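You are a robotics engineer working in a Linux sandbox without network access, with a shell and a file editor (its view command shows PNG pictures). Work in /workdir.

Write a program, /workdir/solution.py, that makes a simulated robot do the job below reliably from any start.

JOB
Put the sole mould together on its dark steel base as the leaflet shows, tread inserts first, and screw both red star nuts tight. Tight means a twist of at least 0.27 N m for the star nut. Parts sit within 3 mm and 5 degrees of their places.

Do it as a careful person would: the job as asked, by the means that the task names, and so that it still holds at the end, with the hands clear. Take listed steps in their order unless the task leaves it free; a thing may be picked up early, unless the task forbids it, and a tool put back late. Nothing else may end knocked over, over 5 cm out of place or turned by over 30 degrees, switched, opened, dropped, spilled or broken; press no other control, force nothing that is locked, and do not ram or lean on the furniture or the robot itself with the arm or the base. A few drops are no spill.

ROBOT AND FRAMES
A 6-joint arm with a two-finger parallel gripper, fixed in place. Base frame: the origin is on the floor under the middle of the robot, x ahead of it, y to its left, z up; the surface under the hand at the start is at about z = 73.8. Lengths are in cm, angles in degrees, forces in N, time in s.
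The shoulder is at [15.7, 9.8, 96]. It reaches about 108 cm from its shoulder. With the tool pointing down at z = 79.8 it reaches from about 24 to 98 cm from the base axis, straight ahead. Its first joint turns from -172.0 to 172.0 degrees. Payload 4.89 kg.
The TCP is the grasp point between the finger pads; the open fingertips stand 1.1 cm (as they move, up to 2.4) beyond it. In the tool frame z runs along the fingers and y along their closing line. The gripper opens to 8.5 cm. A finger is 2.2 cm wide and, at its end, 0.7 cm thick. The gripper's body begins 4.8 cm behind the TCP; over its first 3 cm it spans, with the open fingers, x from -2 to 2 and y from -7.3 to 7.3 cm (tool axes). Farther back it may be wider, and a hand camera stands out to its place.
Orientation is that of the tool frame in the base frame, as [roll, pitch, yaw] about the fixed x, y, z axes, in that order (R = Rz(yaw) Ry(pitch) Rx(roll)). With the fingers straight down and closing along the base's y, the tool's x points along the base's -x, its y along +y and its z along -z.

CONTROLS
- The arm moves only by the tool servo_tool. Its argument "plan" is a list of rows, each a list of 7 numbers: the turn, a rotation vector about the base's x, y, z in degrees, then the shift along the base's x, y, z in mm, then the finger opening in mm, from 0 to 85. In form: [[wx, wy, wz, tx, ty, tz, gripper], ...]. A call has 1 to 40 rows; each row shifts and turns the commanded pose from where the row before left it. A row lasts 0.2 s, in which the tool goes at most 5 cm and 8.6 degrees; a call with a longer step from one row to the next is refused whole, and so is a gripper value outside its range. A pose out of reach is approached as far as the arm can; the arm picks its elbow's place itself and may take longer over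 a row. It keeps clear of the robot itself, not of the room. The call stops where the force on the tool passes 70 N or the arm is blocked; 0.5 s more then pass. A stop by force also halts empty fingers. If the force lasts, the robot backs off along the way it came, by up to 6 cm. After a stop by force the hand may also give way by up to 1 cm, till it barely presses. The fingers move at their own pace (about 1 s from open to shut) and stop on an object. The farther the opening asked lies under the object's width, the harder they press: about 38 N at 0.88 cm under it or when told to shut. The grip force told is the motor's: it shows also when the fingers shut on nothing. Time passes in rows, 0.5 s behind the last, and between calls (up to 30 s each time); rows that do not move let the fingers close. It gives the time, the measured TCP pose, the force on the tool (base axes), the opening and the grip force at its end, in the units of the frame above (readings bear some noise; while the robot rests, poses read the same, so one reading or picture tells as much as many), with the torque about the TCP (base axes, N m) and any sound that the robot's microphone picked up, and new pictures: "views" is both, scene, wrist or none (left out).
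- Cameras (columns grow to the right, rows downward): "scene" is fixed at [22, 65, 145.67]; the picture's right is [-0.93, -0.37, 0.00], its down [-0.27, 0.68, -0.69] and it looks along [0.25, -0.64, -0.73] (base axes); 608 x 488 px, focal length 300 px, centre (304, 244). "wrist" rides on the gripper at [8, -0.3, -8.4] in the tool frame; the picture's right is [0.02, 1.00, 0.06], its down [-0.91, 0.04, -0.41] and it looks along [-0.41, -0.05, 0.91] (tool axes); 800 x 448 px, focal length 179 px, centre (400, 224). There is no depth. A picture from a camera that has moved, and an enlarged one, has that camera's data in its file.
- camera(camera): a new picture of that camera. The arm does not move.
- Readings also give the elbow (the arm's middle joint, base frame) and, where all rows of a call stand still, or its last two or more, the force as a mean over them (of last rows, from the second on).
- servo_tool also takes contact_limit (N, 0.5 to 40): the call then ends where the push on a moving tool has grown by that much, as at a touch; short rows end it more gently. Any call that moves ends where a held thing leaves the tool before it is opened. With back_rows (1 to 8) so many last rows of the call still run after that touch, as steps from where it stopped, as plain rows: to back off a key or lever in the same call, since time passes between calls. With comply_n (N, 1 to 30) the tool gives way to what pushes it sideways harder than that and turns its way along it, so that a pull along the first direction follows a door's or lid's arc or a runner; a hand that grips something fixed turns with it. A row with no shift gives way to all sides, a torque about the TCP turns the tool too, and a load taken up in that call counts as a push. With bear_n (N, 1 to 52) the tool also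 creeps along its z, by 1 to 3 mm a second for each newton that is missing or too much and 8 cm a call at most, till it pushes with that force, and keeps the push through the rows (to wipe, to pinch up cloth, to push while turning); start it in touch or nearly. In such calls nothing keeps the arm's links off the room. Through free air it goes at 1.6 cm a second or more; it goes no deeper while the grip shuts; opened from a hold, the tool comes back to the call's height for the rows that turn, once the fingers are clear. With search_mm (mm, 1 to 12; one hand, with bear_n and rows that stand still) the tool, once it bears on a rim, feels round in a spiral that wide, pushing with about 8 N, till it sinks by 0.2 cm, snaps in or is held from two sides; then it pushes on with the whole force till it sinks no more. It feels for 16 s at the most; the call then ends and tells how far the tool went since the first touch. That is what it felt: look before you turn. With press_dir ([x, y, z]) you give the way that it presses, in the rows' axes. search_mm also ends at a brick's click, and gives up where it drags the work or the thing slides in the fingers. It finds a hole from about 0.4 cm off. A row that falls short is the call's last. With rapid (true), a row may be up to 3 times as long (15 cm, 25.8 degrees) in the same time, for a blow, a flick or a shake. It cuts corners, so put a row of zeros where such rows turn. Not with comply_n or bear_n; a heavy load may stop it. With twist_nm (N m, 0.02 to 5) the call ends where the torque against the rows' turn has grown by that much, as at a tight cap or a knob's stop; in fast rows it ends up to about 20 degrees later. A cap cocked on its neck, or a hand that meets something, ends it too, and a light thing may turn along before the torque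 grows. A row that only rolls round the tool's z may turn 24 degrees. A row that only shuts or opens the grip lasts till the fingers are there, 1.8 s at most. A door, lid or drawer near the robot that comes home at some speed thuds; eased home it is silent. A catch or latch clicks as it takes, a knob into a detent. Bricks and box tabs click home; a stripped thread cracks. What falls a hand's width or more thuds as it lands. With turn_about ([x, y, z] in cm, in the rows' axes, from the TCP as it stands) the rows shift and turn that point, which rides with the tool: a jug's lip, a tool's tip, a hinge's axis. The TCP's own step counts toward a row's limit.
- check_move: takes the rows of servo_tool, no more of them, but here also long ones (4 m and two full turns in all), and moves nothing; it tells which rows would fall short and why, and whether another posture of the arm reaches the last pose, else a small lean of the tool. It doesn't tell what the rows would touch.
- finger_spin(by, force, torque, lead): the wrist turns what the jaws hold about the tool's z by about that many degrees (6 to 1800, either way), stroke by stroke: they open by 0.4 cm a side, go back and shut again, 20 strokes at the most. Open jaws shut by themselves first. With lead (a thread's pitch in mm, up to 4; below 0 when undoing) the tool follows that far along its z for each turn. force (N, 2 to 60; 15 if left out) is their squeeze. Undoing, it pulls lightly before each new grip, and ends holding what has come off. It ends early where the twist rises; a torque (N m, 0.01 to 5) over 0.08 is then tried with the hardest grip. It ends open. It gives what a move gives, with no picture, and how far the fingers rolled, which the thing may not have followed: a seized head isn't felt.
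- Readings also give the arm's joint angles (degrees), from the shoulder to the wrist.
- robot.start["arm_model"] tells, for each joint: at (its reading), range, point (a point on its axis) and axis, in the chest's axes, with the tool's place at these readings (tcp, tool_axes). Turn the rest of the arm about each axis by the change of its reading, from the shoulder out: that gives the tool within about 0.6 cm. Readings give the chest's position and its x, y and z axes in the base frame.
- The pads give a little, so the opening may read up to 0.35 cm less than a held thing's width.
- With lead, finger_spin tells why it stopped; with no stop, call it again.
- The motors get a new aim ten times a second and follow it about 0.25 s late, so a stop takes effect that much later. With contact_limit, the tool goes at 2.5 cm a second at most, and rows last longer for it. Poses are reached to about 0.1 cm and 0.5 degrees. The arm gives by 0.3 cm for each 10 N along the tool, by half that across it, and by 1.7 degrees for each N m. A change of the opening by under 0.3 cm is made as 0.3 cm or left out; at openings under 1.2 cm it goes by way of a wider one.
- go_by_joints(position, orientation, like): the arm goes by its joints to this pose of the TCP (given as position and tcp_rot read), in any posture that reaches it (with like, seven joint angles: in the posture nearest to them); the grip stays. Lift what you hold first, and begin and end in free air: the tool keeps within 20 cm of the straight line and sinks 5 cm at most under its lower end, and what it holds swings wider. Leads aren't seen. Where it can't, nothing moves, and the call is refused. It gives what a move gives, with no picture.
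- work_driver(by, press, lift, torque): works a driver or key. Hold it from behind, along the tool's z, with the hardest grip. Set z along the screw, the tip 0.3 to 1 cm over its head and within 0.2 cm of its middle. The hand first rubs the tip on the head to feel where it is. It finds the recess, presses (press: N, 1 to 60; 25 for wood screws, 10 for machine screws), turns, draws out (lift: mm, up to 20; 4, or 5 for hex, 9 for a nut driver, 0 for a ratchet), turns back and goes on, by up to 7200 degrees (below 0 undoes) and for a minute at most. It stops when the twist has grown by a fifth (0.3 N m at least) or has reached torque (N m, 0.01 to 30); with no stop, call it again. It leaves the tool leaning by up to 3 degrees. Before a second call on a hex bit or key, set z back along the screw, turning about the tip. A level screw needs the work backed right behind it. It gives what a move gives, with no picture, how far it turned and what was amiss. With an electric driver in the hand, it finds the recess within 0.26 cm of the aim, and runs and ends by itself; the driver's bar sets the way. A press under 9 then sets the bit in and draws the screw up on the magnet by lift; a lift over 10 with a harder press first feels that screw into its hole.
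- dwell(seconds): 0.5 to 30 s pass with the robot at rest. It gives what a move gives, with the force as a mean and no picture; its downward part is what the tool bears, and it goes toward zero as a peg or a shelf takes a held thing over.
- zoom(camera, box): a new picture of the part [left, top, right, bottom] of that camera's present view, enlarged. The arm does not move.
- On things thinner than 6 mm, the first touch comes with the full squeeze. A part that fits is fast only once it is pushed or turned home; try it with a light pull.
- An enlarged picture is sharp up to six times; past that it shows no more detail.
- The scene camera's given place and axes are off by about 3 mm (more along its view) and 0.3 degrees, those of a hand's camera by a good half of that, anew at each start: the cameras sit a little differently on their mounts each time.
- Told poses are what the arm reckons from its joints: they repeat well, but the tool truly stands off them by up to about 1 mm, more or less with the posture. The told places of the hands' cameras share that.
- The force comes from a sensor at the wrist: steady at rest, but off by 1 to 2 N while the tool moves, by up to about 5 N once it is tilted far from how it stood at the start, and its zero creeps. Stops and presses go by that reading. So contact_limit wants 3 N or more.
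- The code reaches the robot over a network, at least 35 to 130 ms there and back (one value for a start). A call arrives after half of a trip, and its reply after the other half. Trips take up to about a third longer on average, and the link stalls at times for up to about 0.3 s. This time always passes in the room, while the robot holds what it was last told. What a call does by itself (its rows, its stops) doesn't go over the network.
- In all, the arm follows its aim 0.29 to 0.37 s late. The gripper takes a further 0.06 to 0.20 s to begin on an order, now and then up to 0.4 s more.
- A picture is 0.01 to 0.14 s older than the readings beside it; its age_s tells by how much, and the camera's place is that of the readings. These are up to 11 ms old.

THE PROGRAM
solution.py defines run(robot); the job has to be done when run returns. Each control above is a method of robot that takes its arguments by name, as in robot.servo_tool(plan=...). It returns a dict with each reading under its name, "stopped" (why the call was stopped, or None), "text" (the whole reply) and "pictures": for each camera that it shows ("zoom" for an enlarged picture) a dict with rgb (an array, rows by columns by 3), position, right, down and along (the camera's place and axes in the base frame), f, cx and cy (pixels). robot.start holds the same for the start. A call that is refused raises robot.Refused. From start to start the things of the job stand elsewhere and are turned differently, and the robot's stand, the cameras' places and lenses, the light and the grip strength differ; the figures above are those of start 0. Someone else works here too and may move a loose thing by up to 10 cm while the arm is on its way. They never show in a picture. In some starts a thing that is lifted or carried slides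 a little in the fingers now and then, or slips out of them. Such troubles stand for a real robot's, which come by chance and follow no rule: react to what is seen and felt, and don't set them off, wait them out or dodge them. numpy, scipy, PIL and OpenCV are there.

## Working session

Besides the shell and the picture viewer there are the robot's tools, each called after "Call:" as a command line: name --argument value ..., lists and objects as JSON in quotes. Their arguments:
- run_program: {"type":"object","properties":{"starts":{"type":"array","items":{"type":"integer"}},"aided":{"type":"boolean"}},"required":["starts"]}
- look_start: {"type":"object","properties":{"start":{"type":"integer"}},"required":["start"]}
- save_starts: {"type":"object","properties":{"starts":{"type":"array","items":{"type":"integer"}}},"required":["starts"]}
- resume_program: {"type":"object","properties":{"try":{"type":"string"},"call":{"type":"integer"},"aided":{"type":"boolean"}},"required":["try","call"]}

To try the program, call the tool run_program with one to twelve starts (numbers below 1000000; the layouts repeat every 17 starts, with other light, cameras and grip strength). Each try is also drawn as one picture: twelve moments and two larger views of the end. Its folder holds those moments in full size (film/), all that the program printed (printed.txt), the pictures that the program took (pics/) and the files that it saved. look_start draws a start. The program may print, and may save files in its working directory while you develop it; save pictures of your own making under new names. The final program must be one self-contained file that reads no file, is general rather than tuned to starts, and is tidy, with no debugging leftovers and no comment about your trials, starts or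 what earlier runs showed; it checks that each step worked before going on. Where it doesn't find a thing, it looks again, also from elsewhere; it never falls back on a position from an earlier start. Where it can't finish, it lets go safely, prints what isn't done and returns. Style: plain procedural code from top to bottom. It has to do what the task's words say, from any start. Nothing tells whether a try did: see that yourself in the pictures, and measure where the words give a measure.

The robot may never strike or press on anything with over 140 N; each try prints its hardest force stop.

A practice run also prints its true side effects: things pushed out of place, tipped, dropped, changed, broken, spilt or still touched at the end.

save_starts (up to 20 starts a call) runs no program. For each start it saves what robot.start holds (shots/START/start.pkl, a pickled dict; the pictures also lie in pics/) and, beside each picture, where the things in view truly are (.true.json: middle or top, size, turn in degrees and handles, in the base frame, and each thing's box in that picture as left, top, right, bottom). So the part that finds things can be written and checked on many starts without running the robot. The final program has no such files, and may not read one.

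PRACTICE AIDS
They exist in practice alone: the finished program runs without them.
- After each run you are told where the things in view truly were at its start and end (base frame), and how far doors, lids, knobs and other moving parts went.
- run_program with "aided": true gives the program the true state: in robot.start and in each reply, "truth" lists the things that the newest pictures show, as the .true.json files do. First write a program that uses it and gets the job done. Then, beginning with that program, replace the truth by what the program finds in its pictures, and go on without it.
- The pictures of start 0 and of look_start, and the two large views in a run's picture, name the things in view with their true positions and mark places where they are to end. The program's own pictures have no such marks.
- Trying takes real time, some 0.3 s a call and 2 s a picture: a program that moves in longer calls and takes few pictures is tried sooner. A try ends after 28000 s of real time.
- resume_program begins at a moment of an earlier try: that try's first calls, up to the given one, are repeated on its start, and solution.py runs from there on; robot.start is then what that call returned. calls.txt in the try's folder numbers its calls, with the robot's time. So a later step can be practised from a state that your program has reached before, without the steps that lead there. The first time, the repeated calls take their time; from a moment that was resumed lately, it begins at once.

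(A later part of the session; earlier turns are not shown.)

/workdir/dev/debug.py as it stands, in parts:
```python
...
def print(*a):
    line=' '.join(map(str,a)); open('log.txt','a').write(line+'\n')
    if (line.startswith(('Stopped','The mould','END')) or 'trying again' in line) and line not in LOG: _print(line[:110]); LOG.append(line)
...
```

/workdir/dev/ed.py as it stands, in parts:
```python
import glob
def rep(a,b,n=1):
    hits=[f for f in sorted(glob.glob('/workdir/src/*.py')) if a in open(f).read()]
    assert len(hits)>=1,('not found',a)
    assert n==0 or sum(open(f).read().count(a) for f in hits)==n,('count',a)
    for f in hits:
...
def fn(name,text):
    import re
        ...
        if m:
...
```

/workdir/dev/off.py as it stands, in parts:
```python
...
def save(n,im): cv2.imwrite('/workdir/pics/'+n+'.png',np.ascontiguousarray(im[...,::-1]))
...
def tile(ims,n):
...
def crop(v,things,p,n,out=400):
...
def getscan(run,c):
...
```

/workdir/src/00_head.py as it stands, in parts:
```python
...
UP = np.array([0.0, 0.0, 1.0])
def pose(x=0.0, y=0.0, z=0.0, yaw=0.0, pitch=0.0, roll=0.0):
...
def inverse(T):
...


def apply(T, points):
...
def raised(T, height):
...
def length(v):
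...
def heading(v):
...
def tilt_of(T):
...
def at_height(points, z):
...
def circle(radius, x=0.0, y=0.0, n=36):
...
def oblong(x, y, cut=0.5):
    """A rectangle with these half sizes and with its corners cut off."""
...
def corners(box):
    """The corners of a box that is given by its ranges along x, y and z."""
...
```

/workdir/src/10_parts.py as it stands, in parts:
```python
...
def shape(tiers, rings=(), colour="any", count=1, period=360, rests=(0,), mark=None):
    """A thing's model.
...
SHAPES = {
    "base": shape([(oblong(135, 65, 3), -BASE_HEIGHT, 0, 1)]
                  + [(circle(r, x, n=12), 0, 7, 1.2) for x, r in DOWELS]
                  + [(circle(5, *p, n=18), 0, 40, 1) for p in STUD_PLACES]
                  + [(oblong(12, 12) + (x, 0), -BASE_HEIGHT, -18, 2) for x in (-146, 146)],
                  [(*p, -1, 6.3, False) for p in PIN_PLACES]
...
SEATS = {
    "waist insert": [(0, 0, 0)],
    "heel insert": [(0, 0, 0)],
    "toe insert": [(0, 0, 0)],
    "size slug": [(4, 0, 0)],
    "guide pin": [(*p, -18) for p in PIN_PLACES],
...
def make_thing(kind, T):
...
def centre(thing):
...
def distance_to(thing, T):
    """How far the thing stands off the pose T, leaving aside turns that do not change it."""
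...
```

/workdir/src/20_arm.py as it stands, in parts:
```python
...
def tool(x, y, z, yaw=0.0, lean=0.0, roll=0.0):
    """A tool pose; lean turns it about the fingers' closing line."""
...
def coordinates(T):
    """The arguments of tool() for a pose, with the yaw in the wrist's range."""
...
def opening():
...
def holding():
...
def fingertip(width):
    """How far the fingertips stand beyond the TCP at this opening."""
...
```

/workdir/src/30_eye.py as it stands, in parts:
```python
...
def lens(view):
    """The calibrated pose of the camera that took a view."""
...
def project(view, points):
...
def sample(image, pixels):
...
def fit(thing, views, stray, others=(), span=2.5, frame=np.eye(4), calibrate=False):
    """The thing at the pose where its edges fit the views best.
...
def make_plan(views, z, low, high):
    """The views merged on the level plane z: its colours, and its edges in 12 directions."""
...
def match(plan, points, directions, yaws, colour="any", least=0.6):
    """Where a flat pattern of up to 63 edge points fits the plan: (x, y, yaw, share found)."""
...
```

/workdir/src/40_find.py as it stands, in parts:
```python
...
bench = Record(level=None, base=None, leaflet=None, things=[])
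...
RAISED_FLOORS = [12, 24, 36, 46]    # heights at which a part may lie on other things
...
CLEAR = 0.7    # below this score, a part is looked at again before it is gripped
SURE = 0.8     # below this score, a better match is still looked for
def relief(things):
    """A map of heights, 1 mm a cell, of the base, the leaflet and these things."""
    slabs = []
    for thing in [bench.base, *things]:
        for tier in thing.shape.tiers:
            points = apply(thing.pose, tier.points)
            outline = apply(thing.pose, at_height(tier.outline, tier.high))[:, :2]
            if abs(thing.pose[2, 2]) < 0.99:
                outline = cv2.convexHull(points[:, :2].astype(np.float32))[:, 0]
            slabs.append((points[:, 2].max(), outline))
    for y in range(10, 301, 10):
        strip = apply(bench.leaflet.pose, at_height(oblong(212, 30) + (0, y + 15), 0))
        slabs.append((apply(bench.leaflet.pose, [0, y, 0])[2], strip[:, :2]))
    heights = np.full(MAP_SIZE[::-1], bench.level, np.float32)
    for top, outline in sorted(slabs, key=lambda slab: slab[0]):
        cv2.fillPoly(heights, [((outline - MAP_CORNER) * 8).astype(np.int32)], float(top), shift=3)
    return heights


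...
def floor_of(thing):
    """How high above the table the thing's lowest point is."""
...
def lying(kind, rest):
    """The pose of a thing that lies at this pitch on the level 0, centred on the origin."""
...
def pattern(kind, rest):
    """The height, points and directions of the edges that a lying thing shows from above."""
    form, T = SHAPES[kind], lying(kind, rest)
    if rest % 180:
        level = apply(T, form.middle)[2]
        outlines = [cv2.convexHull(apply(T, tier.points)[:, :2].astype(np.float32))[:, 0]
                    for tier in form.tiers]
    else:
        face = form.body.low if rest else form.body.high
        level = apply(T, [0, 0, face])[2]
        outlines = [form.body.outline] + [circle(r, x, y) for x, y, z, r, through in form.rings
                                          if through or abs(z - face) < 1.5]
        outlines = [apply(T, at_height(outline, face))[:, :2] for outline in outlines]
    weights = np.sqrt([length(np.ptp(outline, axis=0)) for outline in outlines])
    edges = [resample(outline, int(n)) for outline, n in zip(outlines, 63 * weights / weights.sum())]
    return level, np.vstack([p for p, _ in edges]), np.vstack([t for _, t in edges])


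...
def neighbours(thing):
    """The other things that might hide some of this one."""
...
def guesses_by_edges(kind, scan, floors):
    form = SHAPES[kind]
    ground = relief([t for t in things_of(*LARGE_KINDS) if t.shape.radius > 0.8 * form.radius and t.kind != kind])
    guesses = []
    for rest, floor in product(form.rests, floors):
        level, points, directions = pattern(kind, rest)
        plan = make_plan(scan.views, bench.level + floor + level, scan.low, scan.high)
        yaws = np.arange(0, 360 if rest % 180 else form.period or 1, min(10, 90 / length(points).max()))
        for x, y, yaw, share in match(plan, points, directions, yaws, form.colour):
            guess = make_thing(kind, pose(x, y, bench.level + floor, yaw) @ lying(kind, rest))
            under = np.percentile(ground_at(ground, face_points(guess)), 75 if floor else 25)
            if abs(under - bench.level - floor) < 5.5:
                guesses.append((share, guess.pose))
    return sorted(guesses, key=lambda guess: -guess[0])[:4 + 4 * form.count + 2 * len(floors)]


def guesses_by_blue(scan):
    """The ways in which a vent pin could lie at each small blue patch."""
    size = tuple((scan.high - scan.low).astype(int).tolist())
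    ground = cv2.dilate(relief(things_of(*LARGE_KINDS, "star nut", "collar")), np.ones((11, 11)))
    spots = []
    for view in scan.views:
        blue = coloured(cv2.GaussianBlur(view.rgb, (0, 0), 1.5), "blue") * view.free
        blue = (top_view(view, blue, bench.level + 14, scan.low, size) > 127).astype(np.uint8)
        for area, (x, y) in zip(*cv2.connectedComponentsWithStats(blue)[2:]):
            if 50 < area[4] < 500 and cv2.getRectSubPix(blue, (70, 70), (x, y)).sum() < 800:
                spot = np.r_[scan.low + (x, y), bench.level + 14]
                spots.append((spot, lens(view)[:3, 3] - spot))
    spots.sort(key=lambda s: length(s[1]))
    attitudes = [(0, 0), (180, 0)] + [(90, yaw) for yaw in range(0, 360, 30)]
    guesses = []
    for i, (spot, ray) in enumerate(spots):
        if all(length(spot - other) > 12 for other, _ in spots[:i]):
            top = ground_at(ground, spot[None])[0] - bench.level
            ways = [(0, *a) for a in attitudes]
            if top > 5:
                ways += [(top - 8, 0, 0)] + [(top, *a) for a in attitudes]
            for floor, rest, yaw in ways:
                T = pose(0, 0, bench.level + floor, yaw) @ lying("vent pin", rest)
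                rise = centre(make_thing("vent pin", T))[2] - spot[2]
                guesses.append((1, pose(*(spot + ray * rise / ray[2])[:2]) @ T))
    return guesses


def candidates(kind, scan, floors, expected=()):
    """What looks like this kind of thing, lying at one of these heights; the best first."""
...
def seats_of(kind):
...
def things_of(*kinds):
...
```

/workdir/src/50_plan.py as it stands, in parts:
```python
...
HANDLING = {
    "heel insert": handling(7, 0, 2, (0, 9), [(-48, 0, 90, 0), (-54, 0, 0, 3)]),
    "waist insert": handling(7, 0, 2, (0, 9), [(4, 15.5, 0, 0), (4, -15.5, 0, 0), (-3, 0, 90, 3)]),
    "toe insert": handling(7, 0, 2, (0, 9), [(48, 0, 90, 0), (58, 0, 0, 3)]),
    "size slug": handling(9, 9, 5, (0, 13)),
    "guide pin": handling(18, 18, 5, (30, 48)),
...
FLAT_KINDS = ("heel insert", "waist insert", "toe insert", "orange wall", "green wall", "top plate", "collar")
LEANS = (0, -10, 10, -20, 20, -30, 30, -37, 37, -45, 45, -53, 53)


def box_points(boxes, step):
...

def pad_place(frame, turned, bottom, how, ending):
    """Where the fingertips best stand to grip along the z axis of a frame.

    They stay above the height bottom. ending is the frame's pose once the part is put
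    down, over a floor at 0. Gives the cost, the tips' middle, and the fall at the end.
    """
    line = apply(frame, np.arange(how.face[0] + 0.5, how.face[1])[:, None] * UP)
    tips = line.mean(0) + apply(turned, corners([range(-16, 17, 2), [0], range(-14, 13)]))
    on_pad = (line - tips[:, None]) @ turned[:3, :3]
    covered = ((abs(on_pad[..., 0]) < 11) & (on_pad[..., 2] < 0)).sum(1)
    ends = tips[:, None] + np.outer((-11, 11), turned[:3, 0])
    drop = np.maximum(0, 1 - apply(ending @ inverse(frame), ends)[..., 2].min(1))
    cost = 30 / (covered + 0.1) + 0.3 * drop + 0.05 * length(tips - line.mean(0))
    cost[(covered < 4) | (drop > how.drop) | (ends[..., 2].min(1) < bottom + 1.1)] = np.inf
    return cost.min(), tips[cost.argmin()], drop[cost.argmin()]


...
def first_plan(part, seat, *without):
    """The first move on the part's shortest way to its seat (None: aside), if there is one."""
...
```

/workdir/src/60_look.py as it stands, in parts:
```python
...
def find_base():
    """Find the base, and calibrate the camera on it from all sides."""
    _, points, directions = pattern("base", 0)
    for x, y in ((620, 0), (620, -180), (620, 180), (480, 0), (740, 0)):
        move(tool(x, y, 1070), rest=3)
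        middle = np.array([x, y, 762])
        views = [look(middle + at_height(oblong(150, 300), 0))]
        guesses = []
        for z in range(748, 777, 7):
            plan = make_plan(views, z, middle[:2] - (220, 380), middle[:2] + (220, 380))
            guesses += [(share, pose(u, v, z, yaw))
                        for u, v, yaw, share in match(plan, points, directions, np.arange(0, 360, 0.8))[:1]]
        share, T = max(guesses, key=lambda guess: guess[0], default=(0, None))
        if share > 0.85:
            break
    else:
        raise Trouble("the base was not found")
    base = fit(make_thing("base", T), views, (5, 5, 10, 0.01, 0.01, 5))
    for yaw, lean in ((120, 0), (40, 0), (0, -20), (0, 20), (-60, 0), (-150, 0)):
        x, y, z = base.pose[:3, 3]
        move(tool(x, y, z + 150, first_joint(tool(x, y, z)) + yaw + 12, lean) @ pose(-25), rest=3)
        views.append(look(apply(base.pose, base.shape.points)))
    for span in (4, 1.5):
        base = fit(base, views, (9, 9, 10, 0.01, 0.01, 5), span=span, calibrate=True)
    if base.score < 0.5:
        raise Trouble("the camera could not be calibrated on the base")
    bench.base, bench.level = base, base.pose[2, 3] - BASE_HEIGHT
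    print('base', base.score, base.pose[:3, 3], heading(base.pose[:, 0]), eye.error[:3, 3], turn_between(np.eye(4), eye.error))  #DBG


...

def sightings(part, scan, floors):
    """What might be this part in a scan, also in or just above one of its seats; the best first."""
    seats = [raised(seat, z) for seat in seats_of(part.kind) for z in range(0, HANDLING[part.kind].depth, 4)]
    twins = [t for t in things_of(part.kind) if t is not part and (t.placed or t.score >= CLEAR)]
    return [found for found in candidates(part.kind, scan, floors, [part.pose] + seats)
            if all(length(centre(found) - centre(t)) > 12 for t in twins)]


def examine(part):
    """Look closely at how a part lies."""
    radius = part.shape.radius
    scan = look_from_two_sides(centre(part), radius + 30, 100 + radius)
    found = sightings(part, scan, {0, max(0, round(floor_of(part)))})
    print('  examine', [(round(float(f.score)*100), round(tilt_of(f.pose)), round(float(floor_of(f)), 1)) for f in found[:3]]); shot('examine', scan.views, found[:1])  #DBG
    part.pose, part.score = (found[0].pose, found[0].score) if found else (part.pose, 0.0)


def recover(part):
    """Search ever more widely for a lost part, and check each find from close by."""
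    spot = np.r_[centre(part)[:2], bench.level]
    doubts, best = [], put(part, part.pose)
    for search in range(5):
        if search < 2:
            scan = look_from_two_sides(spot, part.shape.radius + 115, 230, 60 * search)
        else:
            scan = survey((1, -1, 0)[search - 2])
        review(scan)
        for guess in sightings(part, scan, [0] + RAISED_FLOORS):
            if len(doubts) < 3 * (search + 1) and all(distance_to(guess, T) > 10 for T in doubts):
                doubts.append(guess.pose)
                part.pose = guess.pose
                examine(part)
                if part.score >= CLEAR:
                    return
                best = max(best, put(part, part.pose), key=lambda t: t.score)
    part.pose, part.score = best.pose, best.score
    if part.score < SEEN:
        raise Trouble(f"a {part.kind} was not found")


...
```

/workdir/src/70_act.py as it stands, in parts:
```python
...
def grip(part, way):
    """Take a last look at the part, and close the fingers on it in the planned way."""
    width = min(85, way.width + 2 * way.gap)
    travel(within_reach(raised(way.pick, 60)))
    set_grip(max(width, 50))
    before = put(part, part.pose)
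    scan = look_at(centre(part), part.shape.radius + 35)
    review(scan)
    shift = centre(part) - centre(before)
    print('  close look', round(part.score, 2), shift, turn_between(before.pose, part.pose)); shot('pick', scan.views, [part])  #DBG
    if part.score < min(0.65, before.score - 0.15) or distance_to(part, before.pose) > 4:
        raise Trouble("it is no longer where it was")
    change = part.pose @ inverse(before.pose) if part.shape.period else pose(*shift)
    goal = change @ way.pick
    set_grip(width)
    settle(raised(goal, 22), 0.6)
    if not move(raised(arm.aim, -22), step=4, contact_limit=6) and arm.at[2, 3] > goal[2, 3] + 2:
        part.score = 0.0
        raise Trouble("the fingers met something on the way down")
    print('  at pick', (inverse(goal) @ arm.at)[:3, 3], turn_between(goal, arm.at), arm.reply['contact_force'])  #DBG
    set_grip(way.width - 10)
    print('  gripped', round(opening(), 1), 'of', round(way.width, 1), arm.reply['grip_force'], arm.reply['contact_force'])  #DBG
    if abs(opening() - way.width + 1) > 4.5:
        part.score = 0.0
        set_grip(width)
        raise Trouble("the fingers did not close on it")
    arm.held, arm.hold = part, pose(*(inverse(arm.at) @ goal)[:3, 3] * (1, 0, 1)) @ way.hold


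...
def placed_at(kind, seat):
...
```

```bash
cd /workdir/dev && cat > e6.py <<'E'
from ed import *
rep('''    if rest % 180:
        level = apply(T, form.middle)[2]''','''    if abs(rest) == 90:
        level = apply(T, form.middle)[2]''')
rep('face = form.body.low if rest else form.body.high','face = form.body.low if rest == 180 else form.body.high')
rep('''        yaws = np.arange(0, 360 if rest % 180 else form.period or 1, min(10, 90 / length(points).max()))
        for x, y, yaw, share in match(plan, points, directions, yaws, form.colour):''','''        for x, y, yaw, share in match(plan, points, directions, yaws, form.colour):''')
rep('''        level, points, directions = pattern(kind, rest)
''','''        level, points, directions, yaws = pattern(kind, rest)
''')
rep('''    """The height, points and directions of the edges that a lying thing shows from above."""''','''    """The height, points and directions of the edges that a lying thing shows; and yaws to try."""''')
rep('''    return level, np.vstack([p for p, _ in edges]), np.vstack([t for _, t in edges])
''','''    points, directions = map(np.vstack, zip(*edges))
    yaws = np.arange(0, 360 if rest % 180 else form.period or 1, np.clip(90 / length(points).max(), 0.8, 10))
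    return level, points, directions, yaws
''')
rep('_, points, directions = pattern("base", 0)','_, points, directions, yaws = pattern("base", 0)')
rep('''            guesses += [(share, pose(u, v, z, yaw))
                        for u, v, yaw, share in match(plan, points, directions, np.arange(0, 360, 0.8))[:1]]''','''            guesses += [(share, pose(u, v, z, yaw))
                        for u, v, yaw, share in match(plan, points, directions, yaws)[:1]]''')
rep('def guesses_by_blue(scan):','''def guesses_aslant(kind, scan):
    """Poses in which a thing may lean on others, from a coarse search of tilted planes."""
    form, half = SHAPES[kind], (scan.high - scan.low) / 2
    patterns = [(lying(kind, rest), *pattern(kind, rest)) for rest in form.rests]
    guesses = []
    for pitch, roll in np.vstack([(0, 0), circle(16, n=6), circle(33, n=10)]):
        frame = pose(*scan.low + half, bench.level + 40, 0, pitch, roll)
        views = [Record(**{**vars(view), "told": inverse(frame) @ view.told}) for view in scan.views]
        reach = 30 + 1.2 * np.hypot(pitch, roll)
        for z in np.arange(-reach, reach + 7, 15):
            plan = make_plan(views, z, -half, half)
            for rested, level, points, directions, yaws in patterns:
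                places = match(plan, points, directions, yaws[::1 + (len(yaws) > 60)], form.colour, 0.4)
                guesses += [(share, frame @ pose(x, y, z - level, yaw) @ rested) for x, y, yaw, share in places[:3]]
    things = [make_thing(kind, T) for _, T in sorted(guesses, key=lambda guess: -guess[0])]
    things = [t for t in things if -25 < floor_of(t) < 75][:80]
    things = [fit(t, scan.views, (9, 9, 15, 15, 15, 9), neighbours(t), min(6, form.radius / 4 + 1)) for t in things]
    return [t.pose for t in sorted(things, key=lambda t: -t.score) if floor_of(t) > -4][:8]


def guesses_by_blue(scan):''')
fn('sightings','''
def sightings(part, scan, floors, aslant=False):
    """What might be this part in a scan, also in or just above one of its seats; the best first."""
    poses = [raised(seat, z) for seat in seats_of(part.kind) for z in range(0, HANDLING[part.kind].depth + 4, 4)]
    poses += [part.pose] + (guesses_aslant(part.kind, scan) if aslant else [])
    twins = [t for t in things_of(part.kind) if t is not part and (t.placed or t.score >= CLEAR)]
    return [found for found in candidates(part.kind, scan, floors, poses)
            if all(length(centre(found) - centre(t)) > 12 for t in twins)]
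''')
rep('''        for guess in sightings(part, scan, [0] + RAISED_FLOORS):''','''        for guess in sightings(part, scan, [0] + RAISED_FLOORS, search < 2 and part.score < SURE):''')
rep('''    found = sightings(part, scan, {0, max(0, round(floor_of(part)))})
''','''    for aslant in (False, True):
        found = sightings(part, scan, {0, max(0, round(floor_of(part)))}, aslant)
        if found and found[0].score >= SURE:
            break
''')
fn('grips','''
def grip_places(form, how):
    """Where a part can be gripped: (frame with y along the closing line, width, heights, cost)."""
    tier = next(t for t in form.tiers if t.low <= np.mean(how.face) <= t.high)
    places = []
    for x, y, line, cost in how.places:
        place = pose(x, y, 0, line - 90)
        rim = apply(inverse(place), tier.points)
        across = rim[abs(rim[:, 0]) <= 11, 1]
        places.append((place @ pose(y=(across.min() + across.max()) / 2), np.ptp(across), how.face, cost))
    if form.period <= 60:
        height = form.points[:, 2].max()
        places.append((pose(0, 0, height / 2, 90, roll=-90), height, (-4, 4), 6))
    return places


def grips(part, ending, how):
    """The ways to grip a part that is to be put down at the pose ending; the cheapest first."""
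    form = part.shape
    bottom = bench.level + floor_of(part)
    ways = []
    for spin, (place, width, face, cost) in product(range(0, 360, form.period or 15), grip_places(form, how)):
        start = part.pose @ pose(yaw=spin)
        frame = start @ place
        slope = np.degrees(np.arcsin(np.clip(frame[2, 1], -1, 1)))
        if abs(slope) > (40 if form.period else 8) or abs((ending @ place)[2, 1]) > 0.14:
            continue
        for side, lean in product((-1, 1), LEANS):
            turned = (pose(yaw=heading(frame[:, 1]) - 90 * side, roll=slope * side * (abs(slope) > 3))
                      @ tool(0, 0, 0, lean=lean))
            if tilt_of(ending @ inverse(start) @ turned) < 125:
                continue
            pad_cost, tip, drop = pad_place(frame, turned, face, bottom, ending @ place, how.drop)
            slides = (0,) if form.period or lean and not place[2, 1] else (0, -7, 7, -9, 9)
            for slide, lift in product(slides, (0, 2) if pad_cost < 5 else (0,)):
                T = pose(*tip + lift * UP) @ turned @ pose(slide, 0, -fingertip(width))
                ways.append(Record(cost=cost + pad_cost + lift + abs(slide) + (abs(lean) + abs(slope)) / 10,
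                                   pick=T, start=start, hold=inverse(T) @ start, width=width,
                                   drop=max(0, drop - lift * (tilt_of(start) < 45))))
    return sorted((way for way in ways if way.cost < np.inf), key=lambda way: way.cost)
''')
fn('pad_place','''
def pad_place(frame, turned, face, bottom, ending, most):
    """Where the fingertips best stand to grip the stretch face on the z axis of a frame.

    They stay above the height bottom. ending is the frame's pose once the part is put down,
    over a floor at 0. Gives the cost, the tips' middle, and the fall at the end (up to most).
    """
    line = apply(frame, np.arange(face[0] + 0.5, face[1])[:, None] * UP)
    tips = line.mean(0) + apply(turned, TIP_GRID)
    on_pad = (line - tips[:, None]) @ turned[:3, :3]
    covered = ((abs(on_pad[..., 0]) < 11) & (on_pad[..., 2] < 0)).sum(1)
    ends = tips[:, None] + np.outer((-11, 11), turned[:3, 0])
    drop = np.maximum(0, 1 - apply(ending @ inverse(frame), ends)[..., 2].min(1))
    cost = 30 / (covered + 0.1) + 0.3 * drop + 0.05 * length(tips - line.mean(0))
    cost[(covered < 4) | (drop > most) | (ends[..., 2].min(1) < bottom + 1.1)] = np.inf
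    return cost.min(), tips[cost.argmin()], drop[cost.argmin()]
''')
rep('''-45, 45, -53, 53)
''','''-45, 45, -53, 53)
TIP_GRID = corners([range(-16, 17, 2), [0], range(-14, 13)])
''')
rep('''    for y in range(10, 301, 10):
        strip = apply(bench.leaflet.pose, at_height(oblong(212, 30) + (0, y + 15), 0))''','''    for y in range(6, 301, 6):
        strip = apply(bench.leaflet.pose, at_height(oblong(212, 26) + (0, y + 20), 0))''')
rep('''    if abs(opening() - way.width + 1) > 4.5:''','''    if not holding() or opening() > way.width + 6:''')
E
python e6.py; cat > t24.py <<'E'
from off import *
def show(way): 
    print(way and ('cost %.1f'%way.cost,coordinates(way.pick),round(way.width),way.gap,coordinates(way.goal@inverse(way.hold)),way.target.how.depth))
ims=[]
for a in sys.argv[1:]:
    run,c,kind=a.split(':'); kind=[k for k in SEATS if kind in k][0]
    sc=getscan(run,int(c)); P=min([t for t in bench.things if t.kind==kind and not t.placed],key=lambda t:length(centre(t)[:2]-(sc.low+sc.high)/2)); t0=time.time()
    F=sightings(P,sc,[0]+RAISED_FLOORS,True); print(a,round(time.time()-t0),[(round(float(f.score),2),round(tilt_of(f.pose)),round(floor_of(f))) for f in F[:1]+[f for f in F if distance_to(f,F[0].pose)>5][:3]])
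    P.pose,P.score=F[0].pose,F[0].score; ims+=[crop(v,F[:1],centre(P),int(v.f/length(lens(v)[:3,3]-centre(P))*(2.4*P.shape.radius+50))) for v in sc.views]
    seat=[S for S in seats_of(kind) if not placed_at(kind,S)][0]; t0=time.time(); show(first_plan(P,seat)); print('  plan s',round(time.time()-t0),[(t.kind,centre(t).round().tolist()) for t in neighbours(P) if not t.placed])
save('t',tile(ims,4))
E
python t24.py 021_start26:509:vent 021_start28:299:orange 021_start20:467:plate 021_start27:74:waist
```

```text
021_start26:509:vent 3 [(0.81, 90, 0), (0.8, 0, 0), (0.74, 94, 0), (0.74, 94, 0)]
('cost 22.8', array([ 740.29, -103.22,  761.86,   -3.7 ,  -10.  ,   -0.  ]), 20, 6, array([ 501.68, -349.61,  766.53,  -52.6 ,   34.91,    0.25]), 0)
  plan s 8 []
021_start28:299:orange 20 [(0.79, 10, 33)]
('cost 7.8', array([552.57, 129.45, 821.33, -82.88,  -0.  ,   0.  ]), 33, 6, array([588.47, 107.12, 793.72, -83.47, -10.15,   0.74]), 32)
  plan s 0 [('base', [551.0, 94.0, 752.0])]
021_start20:467:plate 18 [(0.8, 7, 0), (0.47, 1, 37)]
('cost 5.0', array([ 438.87, -257.3 ,  794.71, -105.47,    0.  ,    5.24]), 28, 6, array([564.58, -65.35, 819.51, -90.75,  -5.29,  -0.  ]), 26)
  plan s 0 [('base', [565.0, -67.0, 760.0])]
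021_start27:74:waist 14 [(1.0, 1, 0), (0.8, 179, 0), (0.8, 179, 0), (0.79, 180, 0)]
None
  plan s 22 []
```

View /workdir/pics/t.png

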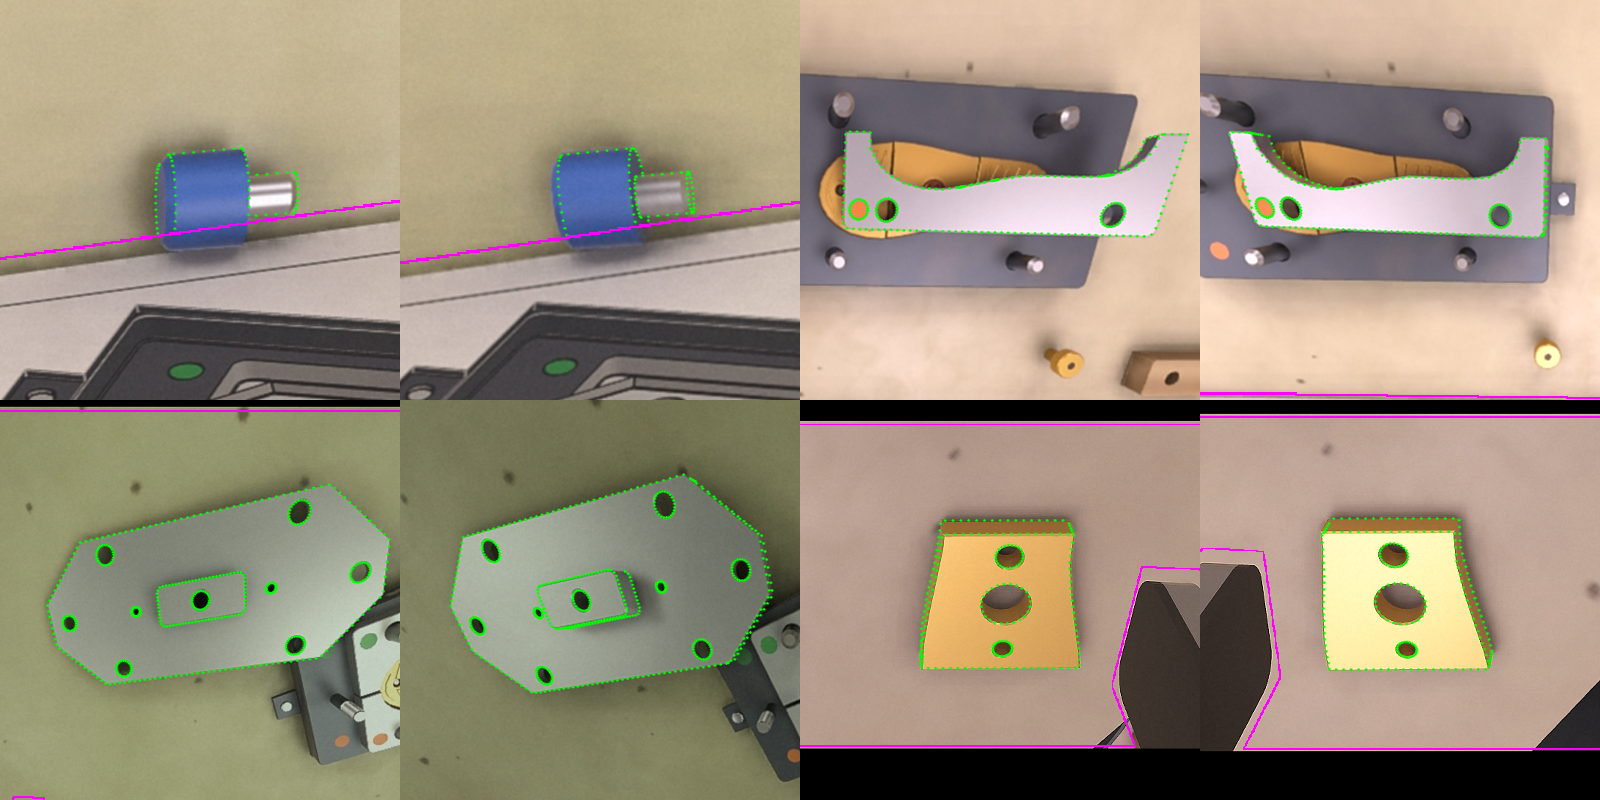

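```bash
cd /workdir/dev && cat > t25.py <<'E'
from off import *
ims=[]
for run,c in [('021_start27',74),('021_start27',70)]:
  sc=getscan(run,c)
  for v in sc.views[:1]:
    for y in (42.6,-42.6):
        xs=np.arange(-20,20,.1); zs=np.arange(-25,20,.1); X,Z=np.meshgrid(xs,zs); P=apply(v.tool,np.c_[X.ravel(),np.full(X.size,y),Z.ravel()])
        im=sample(v.rgb,project(v,P).reshape(len(zs),-1)); im=(255*(im/255.)**.6).astype(np.uint8)
        for k in range(0,450,50): im[k,::4]=(255,0,0); im[::4,min(k,399)]=(255,0,0)
        im[250,::2]=im[::2,200][0]=(0,255,0); im[::2,200]=(0,255,0); ims.append(im)
save('t',tile(ims,4))
E
python t25.py
```

```text
(no output)
```

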